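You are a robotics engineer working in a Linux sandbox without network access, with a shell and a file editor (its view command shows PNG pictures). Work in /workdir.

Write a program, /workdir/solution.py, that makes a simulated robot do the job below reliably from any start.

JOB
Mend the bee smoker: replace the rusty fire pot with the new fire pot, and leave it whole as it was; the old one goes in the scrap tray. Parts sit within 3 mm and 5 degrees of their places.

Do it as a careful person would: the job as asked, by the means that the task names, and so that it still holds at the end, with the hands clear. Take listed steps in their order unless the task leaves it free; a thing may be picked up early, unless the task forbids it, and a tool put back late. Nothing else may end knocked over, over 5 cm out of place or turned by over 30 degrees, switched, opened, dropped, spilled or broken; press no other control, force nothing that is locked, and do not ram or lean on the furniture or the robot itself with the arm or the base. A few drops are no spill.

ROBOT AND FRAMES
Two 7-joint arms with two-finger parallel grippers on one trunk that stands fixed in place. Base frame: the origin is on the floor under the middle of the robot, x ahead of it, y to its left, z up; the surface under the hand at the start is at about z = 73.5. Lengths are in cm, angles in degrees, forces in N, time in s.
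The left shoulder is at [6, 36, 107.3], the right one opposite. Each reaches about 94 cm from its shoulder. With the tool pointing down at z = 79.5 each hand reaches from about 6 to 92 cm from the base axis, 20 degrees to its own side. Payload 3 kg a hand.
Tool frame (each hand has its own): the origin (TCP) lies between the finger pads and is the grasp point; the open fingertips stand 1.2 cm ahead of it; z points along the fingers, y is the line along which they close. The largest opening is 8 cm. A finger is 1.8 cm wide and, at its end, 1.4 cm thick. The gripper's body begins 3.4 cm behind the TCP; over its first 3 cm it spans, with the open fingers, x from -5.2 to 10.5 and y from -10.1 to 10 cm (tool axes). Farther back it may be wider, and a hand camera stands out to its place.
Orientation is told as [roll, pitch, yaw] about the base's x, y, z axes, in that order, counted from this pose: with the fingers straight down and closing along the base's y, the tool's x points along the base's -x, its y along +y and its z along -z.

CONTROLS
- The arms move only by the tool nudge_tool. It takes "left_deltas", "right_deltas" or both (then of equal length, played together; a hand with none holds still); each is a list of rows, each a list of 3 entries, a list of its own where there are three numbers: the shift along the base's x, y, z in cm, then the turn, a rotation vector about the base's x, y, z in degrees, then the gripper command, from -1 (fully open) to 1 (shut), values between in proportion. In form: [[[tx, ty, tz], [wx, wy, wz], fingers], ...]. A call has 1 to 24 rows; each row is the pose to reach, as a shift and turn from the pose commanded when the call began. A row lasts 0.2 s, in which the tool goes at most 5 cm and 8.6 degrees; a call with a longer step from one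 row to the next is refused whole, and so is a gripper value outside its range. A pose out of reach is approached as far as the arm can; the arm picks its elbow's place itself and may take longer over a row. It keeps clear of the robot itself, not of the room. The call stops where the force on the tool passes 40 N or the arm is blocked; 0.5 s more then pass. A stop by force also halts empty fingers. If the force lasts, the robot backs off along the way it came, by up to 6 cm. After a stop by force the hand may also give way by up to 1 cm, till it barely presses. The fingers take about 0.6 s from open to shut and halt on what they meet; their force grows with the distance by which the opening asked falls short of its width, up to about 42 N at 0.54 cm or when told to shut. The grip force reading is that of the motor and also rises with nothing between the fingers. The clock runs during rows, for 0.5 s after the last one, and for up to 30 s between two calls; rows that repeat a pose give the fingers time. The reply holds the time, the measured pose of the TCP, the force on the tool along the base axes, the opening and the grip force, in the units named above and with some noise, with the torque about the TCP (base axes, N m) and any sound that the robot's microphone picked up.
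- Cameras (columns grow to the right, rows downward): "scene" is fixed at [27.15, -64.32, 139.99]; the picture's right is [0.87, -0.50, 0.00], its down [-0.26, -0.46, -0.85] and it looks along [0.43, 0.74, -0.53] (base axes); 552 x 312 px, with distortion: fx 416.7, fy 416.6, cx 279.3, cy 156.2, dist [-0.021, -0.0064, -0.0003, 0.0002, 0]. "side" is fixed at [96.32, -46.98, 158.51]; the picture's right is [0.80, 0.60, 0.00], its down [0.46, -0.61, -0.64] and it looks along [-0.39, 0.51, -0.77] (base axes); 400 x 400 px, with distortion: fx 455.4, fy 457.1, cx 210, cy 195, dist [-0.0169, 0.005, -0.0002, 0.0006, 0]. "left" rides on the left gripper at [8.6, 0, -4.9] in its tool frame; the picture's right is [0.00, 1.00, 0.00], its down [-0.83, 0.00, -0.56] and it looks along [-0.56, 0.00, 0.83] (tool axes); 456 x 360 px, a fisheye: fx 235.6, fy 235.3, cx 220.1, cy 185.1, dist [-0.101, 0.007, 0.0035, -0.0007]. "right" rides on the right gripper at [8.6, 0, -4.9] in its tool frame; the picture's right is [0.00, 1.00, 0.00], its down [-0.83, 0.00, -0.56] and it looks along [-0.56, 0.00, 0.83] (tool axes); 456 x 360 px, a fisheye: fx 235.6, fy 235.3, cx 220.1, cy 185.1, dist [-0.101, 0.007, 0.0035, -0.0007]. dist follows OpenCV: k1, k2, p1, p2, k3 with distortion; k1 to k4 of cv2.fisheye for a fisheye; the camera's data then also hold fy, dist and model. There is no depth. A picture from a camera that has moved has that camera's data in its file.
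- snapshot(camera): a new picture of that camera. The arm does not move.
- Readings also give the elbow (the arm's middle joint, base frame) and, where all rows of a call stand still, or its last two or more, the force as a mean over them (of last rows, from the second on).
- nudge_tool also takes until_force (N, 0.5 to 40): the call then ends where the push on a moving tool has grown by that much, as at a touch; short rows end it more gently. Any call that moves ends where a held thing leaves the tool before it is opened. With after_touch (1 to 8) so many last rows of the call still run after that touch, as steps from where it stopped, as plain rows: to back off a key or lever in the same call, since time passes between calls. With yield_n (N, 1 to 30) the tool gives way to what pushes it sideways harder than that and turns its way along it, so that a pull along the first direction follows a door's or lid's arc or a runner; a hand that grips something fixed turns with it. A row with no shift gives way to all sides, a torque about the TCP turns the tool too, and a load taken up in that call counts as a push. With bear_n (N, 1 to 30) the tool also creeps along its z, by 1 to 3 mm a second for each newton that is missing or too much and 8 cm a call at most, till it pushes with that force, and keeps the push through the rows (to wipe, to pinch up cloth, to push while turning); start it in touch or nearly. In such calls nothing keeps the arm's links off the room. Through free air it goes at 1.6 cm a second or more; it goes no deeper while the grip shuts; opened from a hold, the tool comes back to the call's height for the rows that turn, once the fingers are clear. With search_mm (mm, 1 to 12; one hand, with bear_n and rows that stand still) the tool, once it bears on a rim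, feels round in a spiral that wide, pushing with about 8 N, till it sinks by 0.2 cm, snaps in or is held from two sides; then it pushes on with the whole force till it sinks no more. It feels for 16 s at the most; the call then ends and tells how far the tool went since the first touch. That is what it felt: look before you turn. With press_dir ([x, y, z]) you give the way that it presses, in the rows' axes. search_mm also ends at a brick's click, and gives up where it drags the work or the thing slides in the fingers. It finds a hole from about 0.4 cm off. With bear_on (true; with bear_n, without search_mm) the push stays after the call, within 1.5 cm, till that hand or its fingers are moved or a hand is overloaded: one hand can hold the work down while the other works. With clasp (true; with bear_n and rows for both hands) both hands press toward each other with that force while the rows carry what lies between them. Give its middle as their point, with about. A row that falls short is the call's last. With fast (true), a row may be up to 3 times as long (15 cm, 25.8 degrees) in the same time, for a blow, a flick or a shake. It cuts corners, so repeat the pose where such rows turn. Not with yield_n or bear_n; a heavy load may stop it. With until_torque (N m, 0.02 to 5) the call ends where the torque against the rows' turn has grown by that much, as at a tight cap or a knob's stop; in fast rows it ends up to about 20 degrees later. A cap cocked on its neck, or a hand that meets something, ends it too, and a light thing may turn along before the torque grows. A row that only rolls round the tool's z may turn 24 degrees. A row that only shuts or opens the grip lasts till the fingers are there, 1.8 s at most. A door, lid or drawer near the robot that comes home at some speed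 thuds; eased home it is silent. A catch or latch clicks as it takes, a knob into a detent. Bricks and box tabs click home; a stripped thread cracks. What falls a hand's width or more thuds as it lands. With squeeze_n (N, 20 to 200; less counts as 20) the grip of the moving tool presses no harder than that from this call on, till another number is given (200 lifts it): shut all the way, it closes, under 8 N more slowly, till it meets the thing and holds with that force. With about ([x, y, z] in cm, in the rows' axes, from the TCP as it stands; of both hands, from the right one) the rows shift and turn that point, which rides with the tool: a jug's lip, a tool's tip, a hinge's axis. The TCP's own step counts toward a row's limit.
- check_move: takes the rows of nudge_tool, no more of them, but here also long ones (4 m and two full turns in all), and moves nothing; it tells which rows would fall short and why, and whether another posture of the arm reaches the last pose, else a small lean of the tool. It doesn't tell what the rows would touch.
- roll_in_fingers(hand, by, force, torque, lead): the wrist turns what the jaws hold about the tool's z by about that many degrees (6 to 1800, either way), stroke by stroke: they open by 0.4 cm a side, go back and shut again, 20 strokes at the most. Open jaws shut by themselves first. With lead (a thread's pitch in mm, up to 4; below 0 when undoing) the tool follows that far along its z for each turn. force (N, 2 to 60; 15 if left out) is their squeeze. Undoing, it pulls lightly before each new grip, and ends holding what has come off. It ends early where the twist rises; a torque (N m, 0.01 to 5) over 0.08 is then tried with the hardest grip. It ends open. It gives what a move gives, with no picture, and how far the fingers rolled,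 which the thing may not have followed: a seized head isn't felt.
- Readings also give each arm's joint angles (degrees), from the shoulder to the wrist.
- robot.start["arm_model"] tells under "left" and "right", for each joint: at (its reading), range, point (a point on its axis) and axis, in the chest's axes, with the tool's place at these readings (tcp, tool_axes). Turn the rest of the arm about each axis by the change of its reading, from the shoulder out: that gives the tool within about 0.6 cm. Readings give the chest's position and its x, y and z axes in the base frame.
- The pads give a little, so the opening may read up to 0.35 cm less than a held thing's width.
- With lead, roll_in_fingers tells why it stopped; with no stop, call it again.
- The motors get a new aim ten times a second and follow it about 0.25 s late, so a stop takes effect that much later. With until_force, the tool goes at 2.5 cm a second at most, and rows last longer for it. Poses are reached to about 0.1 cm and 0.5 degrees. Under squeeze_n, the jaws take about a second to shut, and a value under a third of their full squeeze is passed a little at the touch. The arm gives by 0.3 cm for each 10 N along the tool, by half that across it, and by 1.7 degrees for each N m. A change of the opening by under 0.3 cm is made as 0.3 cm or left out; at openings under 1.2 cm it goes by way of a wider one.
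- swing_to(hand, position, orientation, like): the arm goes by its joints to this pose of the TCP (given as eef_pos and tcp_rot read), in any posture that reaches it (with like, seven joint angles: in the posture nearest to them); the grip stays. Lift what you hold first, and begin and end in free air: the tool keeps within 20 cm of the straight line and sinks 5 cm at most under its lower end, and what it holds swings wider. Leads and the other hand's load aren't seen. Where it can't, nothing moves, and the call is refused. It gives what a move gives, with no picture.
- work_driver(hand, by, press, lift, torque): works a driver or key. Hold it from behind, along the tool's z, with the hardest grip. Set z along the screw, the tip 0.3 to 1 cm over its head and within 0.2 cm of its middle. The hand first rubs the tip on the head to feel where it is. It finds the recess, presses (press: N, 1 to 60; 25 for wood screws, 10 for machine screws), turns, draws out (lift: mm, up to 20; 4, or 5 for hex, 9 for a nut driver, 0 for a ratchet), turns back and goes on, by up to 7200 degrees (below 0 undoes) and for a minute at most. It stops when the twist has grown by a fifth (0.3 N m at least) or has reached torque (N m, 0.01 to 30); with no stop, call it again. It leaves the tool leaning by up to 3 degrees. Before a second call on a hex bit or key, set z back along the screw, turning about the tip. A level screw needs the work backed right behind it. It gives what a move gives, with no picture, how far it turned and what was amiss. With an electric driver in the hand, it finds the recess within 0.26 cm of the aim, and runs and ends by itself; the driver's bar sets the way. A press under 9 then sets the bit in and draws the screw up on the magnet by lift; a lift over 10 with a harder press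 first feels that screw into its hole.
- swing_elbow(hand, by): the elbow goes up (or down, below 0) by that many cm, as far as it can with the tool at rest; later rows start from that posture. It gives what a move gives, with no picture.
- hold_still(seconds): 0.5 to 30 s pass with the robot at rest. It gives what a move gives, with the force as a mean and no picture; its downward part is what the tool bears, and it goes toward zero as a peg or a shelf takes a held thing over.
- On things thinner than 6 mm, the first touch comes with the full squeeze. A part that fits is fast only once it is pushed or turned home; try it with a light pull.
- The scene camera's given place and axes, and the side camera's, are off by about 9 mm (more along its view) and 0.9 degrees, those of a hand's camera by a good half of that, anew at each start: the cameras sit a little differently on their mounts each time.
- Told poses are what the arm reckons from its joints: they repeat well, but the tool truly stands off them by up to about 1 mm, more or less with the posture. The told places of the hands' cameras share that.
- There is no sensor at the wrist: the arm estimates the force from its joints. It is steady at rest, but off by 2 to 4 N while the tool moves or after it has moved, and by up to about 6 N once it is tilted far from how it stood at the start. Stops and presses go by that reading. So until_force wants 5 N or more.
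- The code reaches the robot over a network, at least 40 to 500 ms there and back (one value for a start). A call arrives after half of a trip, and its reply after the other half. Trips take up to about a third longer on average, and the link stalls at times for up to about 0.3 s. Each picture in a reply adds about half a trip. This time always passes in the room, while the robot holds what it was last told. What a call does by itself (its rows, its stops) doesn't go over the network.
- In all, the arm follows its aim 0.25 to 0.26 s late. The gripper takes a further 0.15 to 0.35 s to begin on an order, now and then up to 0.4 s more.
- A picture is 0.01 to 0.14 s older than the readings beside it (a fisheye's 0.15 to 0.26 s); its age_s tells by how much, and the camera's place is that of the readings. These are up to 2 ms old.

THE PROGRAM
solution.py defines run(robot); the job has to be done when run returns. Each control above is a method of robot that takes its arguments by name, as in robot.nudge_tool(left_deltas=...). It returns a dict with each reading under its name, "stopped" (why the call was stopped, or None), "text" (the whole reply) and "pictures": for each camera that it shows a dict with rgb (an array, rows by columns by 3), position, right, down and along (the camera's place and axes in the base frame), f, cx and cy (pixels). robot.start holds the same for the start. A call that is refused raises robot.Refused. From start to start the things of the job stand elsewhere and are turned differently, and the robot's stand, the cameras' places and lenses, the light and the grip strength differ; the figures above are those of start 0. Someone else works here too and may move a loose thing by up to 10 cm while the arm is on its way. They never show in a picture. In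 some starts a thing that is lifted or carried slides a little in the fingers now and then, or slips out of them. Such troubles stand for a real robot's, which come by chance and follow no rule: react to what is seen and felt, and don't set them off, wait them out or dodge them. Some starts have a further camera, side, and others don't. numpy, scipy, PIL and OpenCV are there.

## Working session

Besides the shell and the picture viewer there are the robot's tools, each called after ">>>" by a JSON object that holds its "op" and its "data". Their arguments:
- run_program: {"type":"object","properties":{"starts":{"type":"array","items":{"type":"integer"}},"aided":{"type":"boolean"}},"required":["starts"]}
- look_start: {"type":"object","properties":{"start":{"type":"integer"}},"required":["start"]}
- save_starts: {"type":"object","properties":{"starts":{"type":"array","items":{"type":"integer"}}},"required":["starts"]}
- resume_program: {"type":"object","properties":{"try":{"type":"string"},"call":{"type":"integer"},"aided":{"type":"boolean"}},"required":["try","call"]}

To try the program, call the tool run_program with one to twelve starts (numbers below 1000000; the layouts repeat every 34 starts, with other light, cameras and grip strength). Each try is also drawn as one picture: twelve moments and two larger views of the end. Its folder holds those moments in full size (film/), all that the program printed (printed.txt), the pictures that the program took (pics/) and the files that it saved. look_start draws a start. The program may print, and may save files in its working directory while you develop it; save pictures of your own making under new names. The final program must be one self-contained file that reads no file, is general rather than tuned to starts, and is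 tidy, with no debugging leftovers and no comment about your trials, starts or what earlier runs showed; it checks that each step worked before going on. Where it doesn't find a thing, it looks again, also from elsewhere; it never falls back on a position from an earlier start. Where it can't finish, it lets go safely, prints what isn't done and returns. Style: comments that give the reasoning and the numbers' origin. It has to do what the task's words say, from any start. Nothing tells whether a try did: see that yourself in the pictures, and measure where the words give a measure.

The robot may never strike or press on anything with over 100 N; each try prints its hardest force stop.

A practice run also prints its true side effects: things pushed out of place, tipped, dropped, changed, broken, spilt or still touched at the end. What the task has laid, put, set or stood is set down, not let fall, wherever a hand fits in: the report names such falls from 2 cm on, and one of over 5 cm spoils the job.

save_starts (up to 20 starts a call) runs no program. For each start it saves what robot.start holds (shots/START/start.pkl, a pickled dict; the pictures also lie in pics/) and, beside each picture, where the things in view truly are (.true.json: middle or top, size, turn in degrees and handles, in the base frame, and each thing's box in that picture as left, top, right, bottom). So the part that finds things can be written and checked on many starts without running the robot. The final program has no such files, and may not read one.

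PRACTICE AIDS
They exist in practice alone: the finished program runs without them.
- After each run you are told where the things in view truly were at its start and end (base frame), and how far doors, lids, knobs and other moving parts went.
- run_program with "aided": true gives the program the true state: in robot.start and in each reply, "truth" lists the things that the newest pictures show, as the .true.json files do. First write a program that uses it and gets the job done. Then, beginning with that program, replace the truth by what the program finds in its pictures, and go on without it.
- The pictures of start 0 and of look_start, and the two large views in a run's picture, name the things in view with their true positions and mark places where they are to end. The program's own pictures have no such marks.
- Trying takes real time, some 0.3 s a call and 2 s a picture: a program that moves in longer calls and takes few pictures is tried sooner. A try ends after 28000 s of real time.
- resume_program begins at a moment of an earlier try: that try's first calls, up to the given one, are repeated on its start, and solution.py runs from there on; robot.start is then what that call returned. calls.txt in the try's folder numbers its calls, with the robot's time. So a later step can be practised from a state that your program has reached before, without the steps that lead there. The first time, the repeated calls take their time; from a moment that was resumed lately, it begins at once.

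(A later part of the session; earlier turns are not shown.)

```bash
cd /workdir && ls && cat lib0.py && cat cam.py && cat e7.py && cat ml.py mont.py dump.py
```

```text
cam.py
crop.py
dump.py
e1.py
e2.py
e3.py
e4.py
e5.py
e6.py
e7.py
lib0.py
ml.py
mont.py
pics
runs
shots
solution.py
start0
t.py
trs.sh
v
import numpy as np, pickle, time
from scipy.spatial.transform import Rotation as Rot
R0=np.diag([-1.,1,-1])
def rot(rpy): return Rot.from_euler('xyz',rpy,degrees=True).as_matrix()@R0
def Rz(a): return Rot.from_euler('z',a,degrees=True).as_matrix()
def Ry(a): return Rot.from_euler('y',a,degrees=True).as_matrix()
class Bot:
    def __init__(s,robot):
        s.r=robot; s.last=robot.start; s.log=[]
        s.p={h:np.array(s.last[h+'_eef_pos'],float) for h in('left','right')}
        s.R={h:rot(s.last[h+'_tcp_rot']) for h in('left','right')}
        s.g={h:(-1 if s.last[h+'_width']>7.5 else 1) for h in('left','right')}
        s.truth={}
        s.note(s.last)
    def note(s,o):
        s.last=o
        for t in o.get('truth',[]) or []:
            s.truth[t['name']]=t
        return o
    def show(s,h,tag=''):
        o=s.last
        print(tag,h,'t',o['clock'],o[h+'_eef_pos'],o[h+'_tcp_rot'],'F',o[h+'_force'],'T',o[h+'_wrist_torque'],'w',o[h+'_width'],'gf',o[h+'_grip_force'],o['stopped'],list(o['pictures']))
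    def go(s,h,p=None,R=None,g=None,step=4,dstep=8,hold=0,**kw):
        p=s.p[h] if p is None else np.array(p,float); R=s.R[h] if R is None else R
        if g is not None: s.g[h]=g
        d=p-s.p[h]; w=Rot.from_matrix(R@s.R[h].T).as_rotvec(degrees=True)
        n=max(1,int(np.ceil(max(np.linalg.norm(d)/step,np.linalg.norm(w)/dstep))))
        k=0
        while k<n:
            m=min(24-hold,n-k)
            rows=[[list(d*i/n),list(w*i/n),s.g[h]] for i in range(1,m+1)]
            rows+=[rows[-1]]*hold
            o=s.note(s.r.nudge_tool(**{h+'_deltas':rows},**kw))
            s.p[h]=s.p[h]+d*m/n; s.R[h]=Rot.from_rotvec(w*m/n,degrees=True).as_matrix()@s.R[h]
            k+=m
            if o['stopped']:
                s.p[h]=np.array(o[h+'_eef_pos']); s.R[h]=rot(o[h+'_tcp_rot']); break
        s.show(h,'go')
        return o
    def snap(s,c,tag=''):
        o=s.note(s.r.snapshot(camera=c)); s.log.append((tag,c,o['pictures'][c],{k:v for k,v in o.items() if k!='pictures'}))
        pickle.dump(s.log,open('log.pkl','wb'))
        return o['pictures'][c]
import numpy as np, cv2, pickle
from scipy.spatial.transform import Rotation as Rot
from PIL import Image
from mont import mont
def camR(p):
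    R=np.array([p['right'],p['down'],p['along']],float).T
    u,_,vt=np.linalg.svd(R); return u@vt
def proj_c(p,q):
    d=p['dist']
    if p['model']=='fisheye':
        r=np.hypot(q[...,0],q[...,1])+1e-12; t=np.arctan2(r,q[...,2]); t2=t*t
        td=t*(1+t2*(d[0]+t2*(d[1]+t2*(d[2]+t2*d[3]))))
        x=q[...,0]/r*td; y=q[...,1]/r*td
    else:
        a=q[...,0]/q[...,2]; b=q[...,1]/q[...,2]; r2=a*a+b*b
        k=1+r2*(d[0]+r2*(d[1]+r2*d[4]))
        x=a*k+2*d[2]*a*b+d[3]*(r2+2*a*a); y=b*k+d[2]*(r2+2*b*b)+2*d[3]*a*b
    return np.stack([p['f']*x+p['cx'],p['fy']*y+p['cy']],-1)
def pose(p,e=None):
    R=camR(p); t=np.array(p['position'],float)
    if e is not None:
        t=t+R@e[:3]; R=R@Rot.from_rotvec(e[3:6],degrees=True).as_matrix()
    return R,t
def proj(p,X,e=None):
    R,t=pose(p,e); return proj_c(p,(np.asarray(X,float)-t)@R)
def ray(p,uv,e=None):
    uv=np.asarray(uv,float); x=(uv[...,0]-p['cx'])/p['f']; y=(uv[...,1]-p['cy'])/p['fy']; d=p['dist']
    R,t0=pose(p,e)
    if p['model']=='fisheye':
        td=np.hypot(x,y)+1e-12; t=td.copy()
        for _ in range(20):
            t2=t*t; t=td/(1+t2*(d[0]+t2*(d[1]+t2*(d[2]+t2*d[3]))))
        q=np.stack([x/td*np.sin(t),y/td*np.sin(t),np.cos(t)],-1)
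    else:
        n=cv2.undistortPoints(np.stack([x,y],-1).reshape(-1,1,2),np.eye(3),np.array(d)).reshape(uv.shape)
        q=np.concatenate([n,np.ones(n.shape[:-1]+(1,))],-1); q/=np.linalg.norm(q,axis=-1,keepdims=True)
    return t0,q@R.T
def zoom(im,box,s,pts=(),grid=10):
    x0,y0,x1,y1=box
    M=np.array([[s,0,-(x0-0.5)*s-0.5],[0,s,-(y0-0.5)*s-0.5]])
    o=cv2.warpAffine(im,M,(int((x1-x0)*s),int((y1-y0)*s)),flags=cv2.INTER_CUBIC)
    f=lambda u,v:(int(round(M[0,0]*u+M[0,2])),int(round(M[1,1]*v+M[1,2])))
    if grid:
      for u in range(-(-x0//grid)*grid,x1,grid):
        a=f(u,0)[0]; cv2.line(o,(a,0),(a,6),(255,255,0),1); 
        if u%(2*grid)==0: cv2.putText(o,str(u),(a-10,18),0,0.4,(0,0,255),1)
      for v in range(-(-y0//grid)*grid,y1,grid):
        a=f(0,v)[1]; cv2.line(o,(0,a),(6,a),(255,255,0),1)
        if v%(2*grid)==0: cv2.putText(o,str(v),(8,a+4),0,0.4,(0,0,255),1)
    for P,col in pts:
        for u,v in np.reshape(P,(-1,2)):
            if np.isfinite(u+v) and abs(u)+abs(v)<1e4: cv2.circle(o,f(u,v),1,col,-1)
    return o
def circ(c,r,n=60):
    a=np.linspace(0,2*np.pi,n,endpoint=False); return np.asarray(c,float)+r*np.stack([np.cos(a),np.sin(a),0*a],-1)
def run(robot):
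    b=Bot(robot)
    T=b.truth
    def tr(tag=''):
        b.snap(h)
        print('   TR',tag,[(n[:8],t['centre'],t['yaw'],t['tilt']) for n in ('bee smoker','smoker nozzle') for t in [b.truth[n]]])
    h='left'
    first=True
    for name,cd,xp,lift in [('y',0,7.5,0),('45',45,7.5,0.3),('45 9',45,9.3,0.5)]:
        sm=T['bee smoker']; yaw=sm['yaw']; ex=Rz(yaw)[:,0]
        c=np.array(sm['centre'])-3.75*ex; c[2]=0
        k=c+1.2*ex
        R=Rz(yaw+160)@Ry(-55)@R0
        hp=c+xp*ex+[0,0,86.3+1.4]-R[:,2]*[1,1,0]*0.5
        if first: b.go('right',hp+[0,0,14]-R[:,2]*6,R,g=1)
        first=False
        b.go('right',hp+[0,0,1.5],R)
        o=b.go('right',hp-[0,0,2],R,step=.3,until_force=5)
        b.go(h,[b.p[h][0],b.p[h][1],104],g=-0.1)
        R=Rz(yaw+cd)@R0
        b.go(h,k+[0,0,104],R)
        b.go(h,k+[0,0,95.6]); 
        b.go(h,g=1,hold=5); tr(name)
        p=b.p[h].copy()
        u=-ex; piv=c+3.6*u+[0,0,85]; ax=np.cross([0,0,1],u)
        popped=False
        for a in (2,4,6,8,10,12,14,16):
            Q=Rot.from_rotvec(a*ax,degrees=True).as_matrix()
            o=b.go(h,piv+Q@(p-piv)+[0,0,lift*a/10],Q@R,dstep=1); print(o['text'].split('chest axes')[-1][60:]); tr(a)
            if 'pop' in o['text']: popped=True; break
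        o=b.go(h,b.p[h]+[0,0,1.],step=.3); print(o['text'].split('chest axes')[-1][60:]); tr('up')
        o=b.go(h,p+[0,0,2.2],R,step=.5,dstep=3); print(o['text'].split('chest axes')[-1][60:]); tr('up')
        o=b.go(h,p+[0,0,5],R); tr('up')
        b.go('right',hp+[0,0,1.5]); tr('free')
        sm=T['bee smoker']; ex=Rz(sm['yaw'])[:,0]
        c2=np.array(sm['centre'])-3.75*ex; c2[2]=0
        p=p+c2-c
        b.go(h,p+[0,0,5],R)
        o=b.go(h,p+[0,0,-1.2],R,step=.3,until_force=20); print(o['text'].split('chest axes')[-1][60:]); tr('down')
        b.go(h,p,R,dstep=3)
        b.go(h,g=-0.1,hold=4); tr('end')
import pickle,sys,numpy as np,cv2
from PIL import Image
from mont import mont
L=pickle.load(open(sys.argv[1]+'/log.pkl','rb'))
idx=eval(sys.argv[2]) if len(sys.argv)>2 else range(len(L))
sc=float(sys.argv[3]) if len(sys.argv)>3 else 1
cols=int(sys.argv[4]) if len(sys.argv)>4 else 4
ims=[]
for i in idx:
    im=cv2.resize(L[i][2]['rgb'],None,fx=sc,fy=sc,interpolation=cv2.INTER_CUBIC)
    cv2.putText(im,f'{i} {L[i][0]}',(5,20),0,0.6,(255,0,0),2); ims.append(im)
Image.fromarray(mont(ims,cols)).save('v/a.png')
import pickle,sys,numpy as np,cv2
from PIL import Image
def mont(ims,cols):
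    h=max(i.shape[0] for i in ims);w=max(i.shape[1] for i in ims)
    rows=(len(ims)+cols-1)//cols
    M=np.zeros((rows*h,cols*w,3),np.uint8)
    for k,i in enumerate(ims):
        M[(k//cols)*h:(k//cols)*h+i.shape[0],(k%cols)*w:(k%cols)*w+i.shape[1]]=i
    return M
if __name__=='__main__':
    cam=sys.argv[1];ss=eval(sys.argv[2]);cols=int(sys.argv[3])
    ims=[]
    for s in ss:
        d=pickle.load(open(f'shots/{s}/start.pkl','rb'))
        im=d['pictures'][cam]['rgb'].copy()
        cv2.putText(im,str(s),(5,20),0,0.7,(255,0,0),2)
        ims.append(im)
    Image.fromarray(mont(ims,cols)).save('v/m_%s.png'%cam)
import pickle,json,glob
for s in range(34):
    d=pickle.load(open(f'shots/{s}/start.pkl','rb'))
    T={}
    for f in glob.glob(f'shots/{s}/pics/*.true.json'):
        for t in json.load(open(f))['things']: T[t['name']]=t
    print(s,list(d['pictures']),d['left_eef_pos'],d['right_eef_pos'],d['left_tcp_rot'],d['right_tcp_rot'],d['chest position'])
    for n,t in T.items():
        if n!='porch scrap':print('    ',n,t.get('centre'),t['size'],t['yaw'],t.get('foot_top_z'))
```

```bash
cd /workdir && python dump.py; python - <<'E'
import pickle,pprint
s=pickle.load(open('shots/0/start.pkl','rb'))
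print(s.keys())
pprint.pprint(s['arm_model'],width=200)
print(s['text'])
for k,v in s['pictures'].items():
    print(k,{a:(b if a!='rgb' else b.shape) for a,b in v.items()})
E
```

```text
0 ['scene', 'right', 'left', 'side'] [60.31, 21.19, 113.5] [57.25, -35.29, 114.34] [0.0, 0.0, 0.0] [0.0, 0.0, 0.0] [-0.01, 0.01, 107.29]
     bee smoker [73.9, -18.1, 79.9] [15.3, 7.8, 12.8] -97.0 [73.5, 86.3]
     new fire pot [63.5, -19.2, 80.7] [5.9, 5.9, 14.5] -79.0 [73.5, 88.0]
     smoker nozzle [74.4, -14.1, 91.0] [9.2, 8.0, 12.0] -97.0 [85.0, 97.0]
     scrap tray [66.8, 19.1, 75.0] [19.0, 13.0, 3.0] -102.0 [73.5, 76.5]
1 ['scene', 'right', 'left', 'side'] [64.53, 12.53, 108.44] [50.44, -29.83, 114.46] [0.0, 0.0, 0.1] [0.0, 0.1, 0.0] [-0.01, 0.01, 107.3]
     bee smoker [70.0, -17.3, 79.9] [15.3, 7.8, 12.8] -163.0 [73.5, 86.3]
     new fire pot [67.5, -35.1, 80.7] [5.9, 5.9, 14.5] 96.0 [73.5, 88.0]
     smoker nozzle [73.9, -16.1, 91.0] [9.2, 8.0, 12.0] -163.0 [85.0, 97.0]
     scrap tray [86.7, 12.0, 75.0] [19.0, 13.0, 3.0] -127.0 [73.5, 76.5]
2 ['scene', 'right', 'left', 'side'] [41.46, 58.39, 114.23] [56.36, -39.17, 111.45] [-0.1, 0.1, 0.1] [0.0, -0.1, 0.0] [0.01, -0.02, 107.3]
     bee smoker [74.3, -12.8, 79.9] [15.3, 7.8, 12.8] -70.0 [73.5, 86.3]
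     new fire pot [58.8, -28.9, 80.7] [5.9, 5.9, 14.5] 64.0 [73.5, 88.0]
     smoker nozzle [72.9, -9.0, 91.0] [9.2, 8.0, 12.0] -70.0 [85.0, 97.0]
3 ['scene', 'right', 'left', 'side'] [55.32, 13.15, 115.79] [50.28, -44.35, 107.55] [0.0, 0.0, 0.0] [0.2, -0.2, -0.3] [0.01, 0.01, 107.3]
     bee smoker [73.5, -18.7, 79.9] [15.3, 7.8, 12.8] -160.0 [73.5, 86.3]
     new fire pot [75.1, -38.4, 80.7] [5.9, 5.9, 14.5] -151.0 [73.5, 88.0]
     smoker nozzle [77.3, -17.4, 91.0] [9.2, 8.0, 12.0] -160.0 [85.0, 97.0]
     scrap tray [62.7, 6.0, 75.0] [19.0, 13.0, 3.0] -65.0 [73.5, 76.5]
4 ['scene', 'right', 'left', 'side'] [52.7, 32.13, 115.08] [61.67, -19.21, 116.82] [0.0, -0.1, 0.0] [0.0, 0.0, 0.0] [0.0, -0.0, 107.28]
     bee smoker [74.7, -0.5, 79.9] [15.3, 7.8, 12.8] -147.0 [73.5, 86.3]
     new fire pot [48.6, 2.7, 80.7] [5.9, 5.9, 14.5] 48.0 [73.5, 88.0]
     smoker nozzle [78.1, 1.7, 91.0] [9.2, 8.0, 12.0] -147.0 [85.0, 97.0]
     scrap tray [53.7, 23.6, 75.0] [19.0, 13.0, 3.0] -120.0 [73.5, 76.5]
5 ['scene', 'right', 'left', 'side'] [63.69, 16.51, 114.47] [51.35, -34.28, 116.76] [0.0, 0.0, 0.0] [0.0, 0.0, 0.0] [-0.0, 0.01, 107.29]
     bee smoker [69.9, -18.9, 79.9] [15.3, 7.8, 12.8] -111.0 [73.5, 86.3]
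     new fire pot [84.6, -33.3, 80.7] [5.9, 5.9, 14.5] -51.0 [73.5, 88.0]
     smoker nozzle [71.4, -15.1, 91.0] [9.2, 8.0, 12.0] -111.0 [85.0, 97.0]
     scrap tray [68.6, 9.6, 75.0] [19.0, 13.0, 3.0] -67.0 [73.5, 76.5]
6 ['scene', 'right', 'left', 'side'] [49.46, 21.07, 109.95] [52.38, -24.16, 112.18] [0.0, 0.0, -0.1] [0.0, 0.0, -0.1] [-0.01, -0.01, 107.3]
     bee smoker [68.8, -11.8, 79.9] [15.3, 7.8, 12.8] -87.0 [73.5, 86.3]
     new fire pot [86.3, -2.2, 80.7] [5.9, 5.9, 14.5] -43.0 [73.5, 88.0]
     smoker nozzle [68.5, -7.8, 91.0] [9.2, 8.0, 12.0] -87.0 [85.0, 97.0]
     scrap tray [76.6, 18.7, 75.0] [19.0, 13.0, 3.0] -104.0 [73.5, 76.5]
7 ['scene', 'right', 'left', 'side'] [65.06, 12.28, 109.23] [48.18, -26.94, 112.7] [0.0, 0.1, 0.0] [0.0, 0.0, 0.0] [-0.0, 0.01, 107.29]
     bee smoker [70.7, -15.4, 79.9] [15.3, 7.8, 12.8] -120.0 [73.5, 86.3]
     new fire pot [68.4, -31.2, 80.7] [5.9, 5.9, 14.5] -93.0 [73.5, 88.0]
     smoker nozzle [72.7, -11.9, 91.0] [9.2, 8.0, 12.0] -120.0 [85.0, 97.0]
     scrap tray [78.5, 3.8, 75.0] [19.0, 13.0, 3.0] 16.0 [73.5, 76.5]
8 ['scene', 'right', 'left', 'side'] [56.39, 19.41, 112.44] [47.92, -21.1, 110.72] [0.0, 0.0, 0.0] [0.0, 0.0, 0.0] [0.01, 0.0, 107.3]
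     bee smoker [79.6, -4.7, 79.9] [15.3, 7.8, 12.8] -72.0 [73.5, 86.3]
     new fire pot [63.5, -22.9, 80.7] [5.9, 5.9, 14.5] -141.0 [73.5, 88.0]
     smoker nozzle [78.4, -0.9, 91.0] [9.2, 8.0, 12.0] -72.0 [85.0, 97.0]
     scrap tray [71.3, 20.8, 75.0] [19.0, 13.0, 3.0] -106.0 [73.5, 76.5]
9 ['scene', 'right', 'left', 'side'] [49.15, 21.55, 108.95] [59.69, -20.48, 115.73] [0.0, 0.0, 0.0] [-0.1, 0.0, 0.0] [-0.0, 0.0, 107.31]
     bee smoker [69.2, -4.8, 79.9] [15.3, 7.8, 12.8] -111.0 [73.5, 86.3]
     new fire pot [45.3, 2.7, 80.7] [5.9, 5.9, 14.5] -54.0 [73.5, 88.0]
     smoker nozzle [70.6, -1.1, 91.0] [9.2, 8.0, 12.0] -111.0 [85.0, 97.0]
     scrap tray [53.7, 24.9, 75.0] [19.0, 13.0, 3.0] -118.0 [73.5, 76.5]
10 ['scene', 'right', 'left', 'side'] [48.4, 18.69, 110.61] [51.66, -22.43, 111.79] [0.0, -0.1, 0.1] [0.0, 0.0, 0.0] [0.01, 0.0, 107.32]
     bee smoker [72.8, -2.5, 79.9] [15.3, 7.8, 12.8] -68.0 [73.5, 86.3]
     new fire pot [77.3, -23.3, 80.7] [5.9, 5.9, 14.5] -106.0 [73.5, 88.0]
     smoker nozzle [71.3, 1.3, 91.0] [9.2, 8.0, 12.0] -68.0 [85.0, 97.0]
     scrap tray [65.0, 18.6, 75.0] [19.0, 13.0, 3.0] -101.0 [73.5, 76.5]
11 ['scene', 'right', 'left', 'side'] [56.07, 25.97, 111.39] [65.02, -25.1, 114.08] [0.0, 0.0, 0.0] [0.0, 0.0, 0.0] [0.0, 0.0, 107.3]
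     bee smoker [71.2, -2.3, 79.9] [15.3, 7.8, 12.8] -39.0 [73.5, 86.3]
     new fire pot [55.4, -9.1, 80.7] [5.9, 5.9, 14.5] 126.0 [73.5, 88.0]
     smoker nozzle [68.1, 0.2, 91.0] [9.2, 8.0, 12.0] -39.0 [85.0, 97.0]
12 ['scene', 'right', 'left', 'side'] [53.93, 21.93, 116.85] [53.91, -23.87, 111.83] [0.0, 0.0, -0.1] [-0.1, 0.1, 0.0] [0.01, 0.01, 107.31]
     bee smoker [66.5, -12.5, 79.9] [15.3, 7.8, 12.8] -97.0 [73.5, 86.3]
     new fire pot [44.9, 5.3, 80.7] [5.9, 5.9, 14.5] -113.0 [73.5, 88.0]
     smoker nozzle [66.9, -8.5, 91.0] [9.2, 8.0, 12.0] -97.0 [85.0, 97.0]
     scrap tray [63.7, 12.5, 75.0] [19.0, 13.0, 3.0] 156.0 [73.5, 76.5]
13 ['scene', 'right', 'left', 'side'] [50.57, 16.12, 110.81] [43.07, -29.67, 108.37] [0.0, -0.1, 0.0] [-0.1, 0.1, 0.0] [0.02, -0.01, 107.29]
     bee smoker [74.9, -15.2, 79.9] [15.3, 7.8, 12.8] -162.0 [73.5, 86.3]
     new fire pot [58.6, -24.2, 80.7] [5.9, 5.9, 14.5] -57.0 [73.5, 88.0]
     smoker nozzle [78.7, -13.9, 91.0] [9.2, 8.0, 12.0] -162.0 [85.0, 97.0]
     scrap tray [71.7, 13.7, 75.0] [19.0, 13.0, 3.0] -94.0 [73.5, 76.5]
14 ['scene', 'right', 'left', 'side'] [63.39, 26.2, 110.09] [53.98, -23.62, 113.05] [0.0, 0.0, -0.1] [0.0, 0.0, 0.0] [-0.0, -0.02, 107.3]
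     bee smoker [73.9, -3.6, 79.9] [15.3, 7.8, 12.8] -63.0 [73.5, 86.3]
     new fire pot [73.7, -24.8, 80.7] [5.9, 5.9, 14.5] -27.0 [73.5, 88.0]
     smoker nozzle [72.1, 0.0, 91.0] [9.2, 8.0, 12.0] -63.0 [85.0, 97.0]
     scrap tray [63.1, 22.7, 75.0] [19.0, 13.0, 3.0] -55.0 [73.5, 76.5]
15 ['scene', 'right', 'left', 'side'] [52.62, 10.75, 114.16] [52.55, -23.62, 110.88] [0.0, 0.0, 0.0] [0.0, 0.0, -0.1] [-0.0, 0.01, 107.3]
     bee smoker [70.9, -9.0, 79.9] [15.3, 7.8, 12.8] -89.0 [73.5, 86.3]
     new fire pot [77.6, -27.0, 80.7] [5.9, 5.9, 14.5] 48.0 [73.5, 88.0]
     smoker nozzle [70.8, -4.9, 91.0] [9.2, 8.0, 12.0] -89.0 [85.0, 97.0]
     scrap tray [62.5, 12.0, 75.0] [19.0, 13.0, 3.0] -109.0 [73.5, 76.5]
16 ['scene', 'right', 'left', 'side'] [64.8, 25.17, 113.28] [63.52, -28.38, 109.29] [0.0, 0.0, 0.0] [0.0, 0.0, -0.1] [-0.0, -0.02, 107.29]
     bee smoker [55.1, -1.4, 79.9] [15.3, 7.8, 12.8] -135.0 [73.5, 86.3]
     new fire pot [71.7, 0.5, 80.7] [5.9, 5.9, 14.5] 33.0 [73.5, 88.0]
     smoker nozzle [58.0, 1.5, 91.0] [9.2, 8.0, 12.0] -135.0 [85.0, 97.0]
     scrap tray [62.3, 20.7, 75.0] [19.0, 13.0, 3.0] -54.0 [73.5, 76.5]
17 ['scene', 'right', 'left', 'side'] [52.26, 20.15, 116.38] [54.07, -22.47, 114.81] [0.0, 0.0, 0.0] [0.0, 0.0, 0.0] [-0.0, 0.0, 107.29]
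     bee smoker [65.9, -4.0, 79.9] [15.3, 7.8, 12.8] -115.0 [73.5, 86.3]
     new fire pot [51.4, -16.4, 80.7] [5.9, 5.9, 14.5] -40.0 [73.5, 88.0]
     smoker nozzle [67.6, -0.3, 91.0] [9.2, 8.0, 12.0] -115.0 [85.0, 97.0]
     scrap tray [61.3, 23.9, 75.0] [19.0, 13.0, 3.0] -90.0 [73.5, 76.5]
18 ['scene', 'right', 'left', 'side'] [64.54, 17.15, 109.06] [48.36, -27.76, 106.85] [0.0, 0.0, 0.0] [0.0, 0.1, 0.1] [-0.0, 0.0, 107.29]
     bee smoker [60.7, -16.6, 79.9] [15.3, 7.8, 12.8] -115.0 [73.5, 86.3]
     new fire pot [62.9, -35.4, 80.7] [5.9, 5.9, 14.5] -135.0 [73.5, 88.0]
     smoker nozzle [62.4, -13.0, 91.0] [9.2, 8.0, 12.0] -115.0 [85.0, 97.0]
     scrap tray [68.3, 14.8, 75.0] [19.0, 13.0, 3.0] -127.0 [73.5, 76.5]
19 ['scene', 'right', 'left', 'side'] [55.38, 15.59, 107.48] [44.71, -27.24, 108.84] [-0.2, 0.0, 0.3] [0.0, 0.0, 0.0] [-0.01, -0.02, 107.3]
     bee smoker [69.6, -11.0, 79.9] [15.3, 7.8, 12.8] -89.0 [73.5, 86.3]
     new fire pot [66.7, -32.9, 80.7] [5.9, 5.9, 14.5] -101.0 [73.5, 88.0]
     smoker nozzle [69.5, -7.0, 91.0] [9.2, 8.0, 12.0] -89.0 [85.0, 97.0]
     scrap tray [75.4, 13.1, 75.0] [19.0, 13.0, 3.0] -64.0 [73.5, 76.5]
20 ['scene', 'right', 'left', 'side'] [53.3, 32.77, 115.52] [61.56, -13.16, 107.8] [0.0, 0.0, 0.0] [0.0, 0.0, 0.0] [-0.0, -0.01, 107.3]
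     bee smoker [67.4, 6.9, 79.9] [15.3, 7.8, 12.8] -76.0 [73.5, 86.3]
     new fire pot [52.7, -1.5, 80.7] [5.9, 5.9, 14.5] -41.0 [73.5, 88.0]
     smoker nozzle [66.5, 10.8, 91.0] [9.2, 8.0, 12.0] -76.0 [85.0, 97.0]
     scrap tray [52.0, 29.2, 75.0] [19.0, 13.0, 3.0] -74.0 [73.5, 76.5]
     smoker leaflet [95.9, -1.2, 86.8] [42.0, 19.3, 26.5] -95.0 [73.5, 100.0]
21 ['scene', 'right', 'left', 'side'] [56.78, 23.93, 107.22] [48.33, -25.85, 117.15] [0.0, -0.1, 0.0] [0.1, 0.0, -0.2] [0.0, 0.01, 107.3]
     bee smoker [79.7, -9.0, 79.9] [15.3, 7.8, 12.8] -59.0 [73.5, 86.3]
     new fire pot [83.4, -25.4, 80.7] [5.9, 5.9, 14.5] -165.0 [73.5, 88.0]
     smoker nozzle [77.6, -5.6, 91.0] [9.2, 8.0, 12.0] -59.0 [85.0, 97.0]
     scrap tray [62.7, 13.9, 75.0] [19.0, 13.0, 3.0] -126.0 [73.5, 76.5]
22 ['scene', 'right', 'left', 'side'] [48.89, 17.0, 107.37] [49.64, -16.53, 106.83] [0.0, 0.0, 0.0] [-0.1, -0.1, 0.2] [-0.01, 0.0, 107.3]
     bee smoker [66.9, 0.6, 79.9] [15.3, 7.8, 12.8] -84.0 [73.5, 86.3]
     new fire pot [78.0, -20.0, 80.7] [5.9, 5.9, 14.5] 150.0 [73.5, 88.0]
     smoker nozzle [66.5, 4.6, 91.0] [9.2, 8.0, 12.0] -84.0 [85.0, 97.0]
     scrap tray [78.7, 21.9, 75.0] [19.0, 13.0, 3.0] -83.0 [73.5, 76.5]
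23 ['scene', 'right', 'left', 'side'] [50.57, 13.78, 114.54] [52.01, -33.38, 107.27] [0.0, 0.0, 0.0] [0.0, 0.0, 0.0] [-0.01, -0.0, 107.28]
     bee smoker [75.1, -11.8, 79.9] [15.3, 7.8, 12.8] -107.0 [73.5, 86.3]
     new fire pot [53.5, -16.5, 80.7] [5.9, 5.9, 14.5] 62.0 [73.5, 88.0]
     smoker nozzle [76.3, -7.9, 91.0] [9.2, 8.0, 12.0] -107.0 [85.0, 97.0]
     scrap tray [67.4, 17.7, 75.0] [19.0, 13.0, 3.0] -80.0 [73.5, 76.5]
24 ['scene', 'right', 'left', 'side'] [58.4, 25.51, 111.68] [58.42, -26.03, 115.36] [0.0, 0.0, 0.0] [0.0, 0.0, -0.1] [0.0, -0.01, 107.28]
     bee smoker [51.1, -8.2, 79.9] [15.3, 7.8, 12.8] -94.0 [73.5, 86.3]
     new fire pot [64.8, -4.1, 80.7] [5.9, 5.9, 14.5] 31.0 [73.5, 88.0]
     smoker nozzle [51.4, -4.2, 91.0] [9.2, 8.0, 12.0] -94.0 [85.0, 97.0]
     scrap tray [58.0, 20.7, 75.0] [19.0, 13.0, 3.0] 162.0 [73.5, 76.5]
25 ['scene', 'right', 'left', 'side'] [50.29, 13.91, 114.66] [53.32, -37.57, 112.52] [0.0, 0.0, 0.0] [0.0, 0.0, -0.1] [0.0, 0.01, 107.31]
     bee smoker [80.3, -15.8, 79.9] [15.3, 7.8, 12.8] -124.0 [73.5, 86.3]
     new fire pot [56.3, -33.8, 80.7] [5.9, 5.9, 14.5] -157.0 [73.5, 88.0]
     smoker nozzle [82.5, -12.4, 91.0] [9.2, 8.0, 12.0] -124.0 [85.0, 97.0]
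     scrap tray [59.0, 2.4, 75.0] [19.0, 13.0, 3.0] -65.0 [73.5, 76.5]
26 ['scene', 'right', 'left', 'side'] [61.58, 14.52, 110.44] [45.29, -33.41, 109.54] [-0.1, 0.0, 0.0] [0.0, 0.0, 0.0] [-0.01, 0.0, 107.3]
     bee smoker [80.6, -16.9, 79.9] [15.3, 7.8, 12.8] -83.0 [73.5, 86.3]
     new fire pot [61.7, -33.4, 80.7] [5.9, 5.9, 14.5] -114.0 [73.5, 88.0]
     smoker nozzle [80.1, -12.9, 91.0] [9.2, 8.0, 12.0] -83.0 [85.0, 97.0]
     scrap tray [59.4, 8.0, 75.0] [19.0, 13.0, 3.0] -114.0 [73.5, 76.5]
27 ['scene', 'right', 'left', 'side'] [54.05, 30.93, 112.76] [66.83, -10.2, 113.67] [0.0, 0.0, 0.0] [0.0, 0.0, 0.0] [0.0, -0.02, 107.31]
     bee smoker [61.4, 5.0, 79.9] [15.3, 7.8, 12.8] -58.0 [73.5, 86.3]
     new fire pot [83.5, 8.8, 80.7] [5.9, 5.9, 14.5] -90.0 [73.5, 88.0]
     smoker nozzle [59.2, 8.4, 91.0] [9.2, 8.0, 12.0] -58.0 [85.0, 97.0]
     scrap tray [69.9, 29.4, 75.0] [19.0, 13.0, 3.0] -104.0 [73.5, 76.5]
28 ['scene', 'right', 'left', 'side'] [47.59, 39.25, 109.27] [40.62, -5.81, 111.0] [0.0, 0.0, 0.0] [0.0, 0.0, 0.0] [0.0, -0.0, 107.3]
     bee smoker [60.3, 9.8, 79.9] [15.3, 7.8, 12.8] -68.0 [73.5, 86.3]
     new fire pot [73.8, 0.0, 80.7] [5.9, 5.9, 14.5] -19.0 [73.5, 88.0]
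     smoker nozzle [58.8, 13.5, 91.0] [9.2, 8.0, 12.0] -68.0 [85.0, 97.0]
     scrap tray [74.4, 34.3, 75.0] [19.0, 13.0, 3.0] -115.0 [73.5, 76.5]
29 ['scene', 'right', 'left', 'side'] [52.24, 10.64, 116.92] [48.6, -26.63, 117.22] [0.2, 0.1, 0.0] [0.0, 0.0, 0.0] [-0.01, 0.02, 107.3]
     bee smoker [50.1, -12.3, 79.9] [15.3, 7.8, 12.8] -45.0 [73.5, 86.3]
     new fire pot [71.4, -15.3, 80.7] [5.9, 5.9, 14.5] -24.0 [73.5, 88.0]
     smoker nozzle [47.2, -9.4, 91.0] [9.2, 8.0, 12.0] -45.0 [85.0, 97.0]
     scrap tray [65.2, 11.2, 75.0] [19.0, 13.0, 3.0] -66.0 [73.5, 76.5]
30 ['scene', 'right', 'left', 'side'] [53.49, 15.97, 111.71] [61.48, -30.27, 114.75] [0.0, 0.0, 0.0] [0.0, 0.0, 0.0] [-0.01, -0.01, 107.31]
     bee smoker [76.5, -8.7, 79.9] [15.3, 7.8, 12.8] -66.0 [73.5, 86.3]
     new fire pot [75.2, -30.9, 80.7] [5.9, 5.9, 14.5] 135.0 [73.5, 88.0]
     smoker nozzle [74.9, -5.1, 91.0] [9.2, 8.0, 12.0] -66.0 [85.0, 97.0]
     scrap tray [58.6, -1.9, 75.0] [19.0, 13.0, 3.0] -80.0 [73.5, 76.5]
31 ['scene', 'right', 'left', 'side'] [63.81, 18.04, 108.58] [47.3, -25.89, 116.37] [0.0, 0.0, 0.0] [-0.1, 0.0, -0.2] [0.01, -0.01, 107.29]
     bee smoker [75.6, -14.8, 79.9] [15.3, 7.8, 12.8] -48.0 [73.5, 86.3]
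     new fire pot [96.9, -31.7, 80.7] [5.9, 5.9, 14.5] 80.0 [73.5, 88.0]
     smoker nozzle [72.9, -11.8, 91.0] [9.2, 8.0, 12.0] -48.0 [85.0, 97.0]
     scrap tray [78.7, 15.4, 75.0] [19.0, 13.0, 3.0] -99.0 [73.5, 76.5]
32 ['scene', 'right', 'left', 'side'] [33.21, 5.03, 115.61] [52.0, -33.73, 112.8] [0.0, 0.0, 0.0] [0.0, 0.0, 0.0] [0.02, 0.01, 107.31]
     bee smoker [82.1, -17.7, 79.9] [15.3, 7.8, 12.8] -111.0 [73.5, 86.3]
     new fire pot [58.7, -12.1, 80.7] [5.9, 5.9, 14.5] 96.0 [73.5, 88.0]
     smoker nozzle [83.5, -14.0, 91.0] [9.2, 8.0, 12.0] -111.0 [85.0, 97.0]
33 ['scene', 'right', 'left', 'side'] [57.95, 18.75, 114.93] [54.03, -25.83, 116.45] [0.1, 0.0, -0.1] [0.0, -0.1, 0.0] [-0.01, 0.01, 107.29]
     bee smoker [75.1, -2.7, 79.9] [15.3, 7.8, 12.8] -160.0 [73.5, 86.3]
     new fire pot [70.7, -22.2, 80.7] [5.9, 5.9, 14.5] -52.0 [73.5, 88.0]
     smoker nozzle [78.9, -1.3, 91.0] [9.2, 8.0, 12.0] -160.0 [85.0, 97.0]
     scrap tray [62.5, 20.1, 75.0] [19.0, 13.0, 3.0] -111.0 [73.5, 76.5]
dict_keys(['stopped', 'text', 'clock', 'left_eef_pos', 'left_tcp_rot', 'left_force', 'left_wrist_torque', 'left_width', 'left_grip_force', 'left_joint angles', 'left_elbow', 'right_eef_pos', 'right_tcp_rot', 'right_force', 'right_wrist_torque', 'right_width', 'right_grip_force', 'right_joint angles', 'right_elbow', 'chest position', 'chest axes', 'pictures', 'arm_model'])
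{'left': {'at': [10.8, 0.44, 4.46, 108.48, -0.04, 71.08, 15.25],
          'axis': [[0.0, 0.0, -1.0], [0.1874, 0.9823, 0.0], [-0.0076, 0.0014, -1.0], [0.2632, 0.9647, -0.0006], [-0.9126, 0.2491, 0.3243], [0.2634, 0.9647, 0.0001], [0.0, -0.0001, 1.0]],
          'point': [[6.0, 36.0, 0.0], [6.0, 36.0, 0.0], [6.24, 35.95, 31.6], [14.2, 33.78, 31.54], [51.82, 23.52, 26.89], [51.82, 23.52, 26.89], [60.31, 21.2, 16.19]],
          'range': [[-164.0, 164.0], [-99.0, 99.0], [-164.0, 164.0], [6.0, 174.0], [-164.0, 164.0], [-33.0, 179.0], [-209.0, 119.0]],
          'slides': [False, False, False, False, False, False, False],
          'tcp': [60.31, 21.2, 6.19],
          'tool_axes': [[-1.0, 0.0004, 0.0], [0.0004, 1.0, 0.0001], [0.0, 0.0001, -1.0]]},
 'right': {'at': [0.96, -8.55, -0.15, 117.59, -0.02, 70.93, 0.82],
           'axis': [[0.0, 0.0, 1.0], [-0.0168, 0.9999, 0.0], [-0.1487, -0.0025, 0.9889], [-0.0141, 0.9999, 0.0004], [0.9452, 0.0135, -0.3262], [-0.0143, 0.9999, 0.0], [0.0005, 0.0, -1.0]],
           'point': [[6.0, -36.0, 0.0], [6.0, -36.0, 0.0], [1.3, -36.08, 31.25], [9.46, -35.96, 32.48], [48.45, -35.41, 27.75], [48.45, -35.41, 27.75], [57.25, -35.29, 17.05]],
           'range': [[-164.0, 164.0], [-99.0, 99.0], [-164.0, 164.0], [6.0, 174.0], [-164.0, 164.0], [-33.0, 179.0], [-209.0, 119.0]],
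           'slides': [False, False, False, False, False, False, False],
           'tcp': [57.26, -35.29, 7.05],
           'tool_axes': [[-1.0, 0.0, -0.0005], [0.0, 1.0, 0.0], [0.0005, 0.0, -1.0]]}}
clock: 0.0
left_eef_pos: [60.31, 21.19, 113.5]
left_tcp_rot: [0.0, 0.0, 0.0]
left_force: [0.0, 0.0, 0.0]
left_wrist_torque: [0.0, 0.0, 0.0]
left_width: 8.0
left_grip_force: 0.0
left_joint angles: [10.8, 0.4, 4.5, 108.5, 0.0, 71.1, 15.3]
left_elbow: [14.19, 33.79, 138.79]
right_eef_pos: [57.25, -35.29, 114.34]
right_tcp_rot: [0.0, 0.0, 0.0]
right_force: [0.0, 0.0, 0.0]
right_wrist_torque: [0.0, 0.0, 0.0]
right_width: 8.0
right_grip_force: 0.0
right_joint angles: [1.0, -8.6, -0.2, 117.6, 0.0, 70.9, 0.8]
right_elbow: [9.49, -35.99, 139.79]
chest position: [-0.01, 0.01, 107.29]
chest axes: [[1.0, -0.0002, 0.0], [0.0002, 1.0, 0.0], [0.0, 0.0, 1.0]]
scene {'position': array([ 27.15, -64.32, 139.99]), 'right': array([ 0.8655, -0.5009,  0.    ]), 'down': array([-0.2637, -0.4557, -0.8502]), 'along': array([ 0.4258,  0.7358, -0.5265]), 'f': 416.7, 'cx': 279.3, 'cy': 156.2, 'fy': 416.6, 'dist': array([-0.021 , -0.0064, -0.0003,  0.0002,  0.    ]), 'model': 'radial', 'age_s': 0.046, 'rgb': (312, 552, 3)}
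right {'position': array([ 48.71, -35.24, 119.23]), 'right': array([ 1.e-04,  1.e+00, -8.e-04]), 'down': array([8.266e-01, 4.000e-04, 5.629e-01]), 'along': array([ 5.629e-01, -7.000e-04, -8.266e-01]), 'f': 235.6, 'cx': 220.1, 'cy': 185.1, 'fy': 235.3, 'dist': array([-0.101 ,  0.007 ,  0.0035, -0.0007]), 'model': 'fisheye', 'age_s': 0.178, 'rgb': (360, 456, 3)}
left {'position': array([ 51.71,  21.16, 118.38]), 'right': array([ 1.e-04,  1.e+00, -4.e-04]), 'down': array([8.268e-01, 1.000e-04, 5.625e-01]), 'along': array([ 5.625e-01, -4.000e-04, -8.268e-01]), 'f': 235.6, 'cx': 220.1, 'cy': 185.1, 'fy': 235.3, 'dist': array([-0.101 ,  0.007 ,  0.0035, -0.0007]), 'model': 'fisheye', 'age_s': 0.209, 'rgb': (360, 456, 3)}
side {'position': array([ 96.32, -46.98, 158.51]), 'right': array([0.7994, 0.6008, 0.    ]), 'down': array([ 0.461 , -0.6134, -0.6413]), 'along': array([-0.3853,  0.5126, -0.7673]), 'f': 455.4, 'cx': 210.0, 'cy': 195.0, 'fy': 457.1, 'dist': array([-0.0169,  0.005 , -0.0002,  0.0006,  0.    ]), 'model': 'radial', 'age_s': 0.027, 'rgb': (400, 400, 3)}
```

```bash
cd /workdir && python ml.py runs/003_start19 "range(9)" 1.2 3; ls runs; ls runs/003_start19; ls start0/pics; python - <<'E'
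import pickle
L=pickle.load(open('runs/003_start19/log.pkl','rb'))
for i,l in enumerate(L): print(i,l[0],l[1],l[2]['position'],l[2]['along'])
E
```

```text
003_start19
004_start19
005_start19
006_start12
006_start9
007_start12
008_start12
008_start17
008_start20
009_start12
009_start17
010_start17
011_start12
calls.txt
film
film.png
log.pkl
pics
printed.txt
solution.py
000_left.json
000_left.png
000_right.json
000_right.png
000_scene.json
000_scene.png
000_side.json
000_side.png
0  right [ 52.91  -7.17 112.89] [ 0.5612 -0.0033 -0.8276]
1  right [ 52.98  -7.19 105.9 ] [ 0.5625 -0.0022 -0.8268]
2  right [61.65  6.48 98.11] [ 0.4656 -0.8095 -0.3575]
3  right [53.64 -7.2  98.01] [ 0.9368 -0.0041 -0.3499]
4  right [ 61.63 -20.97  98.05] [ 0.4712  0.8085 -0.3527]
5  right [ 69.6  -23.11  98.15] [ 0.0012  0.9341 -0.357 ]
6  right [ 66.8  -13.46 112.77] [ 0.2155  0.3195 -0.9228]
7  scene [ 44.15 -46.52 161.9 ] [ 0.2828  0.4706 -0.8358]
8  side [ -6.44 -57.59 222.18] [ 0.4785  0.3261 -0.8153]
```

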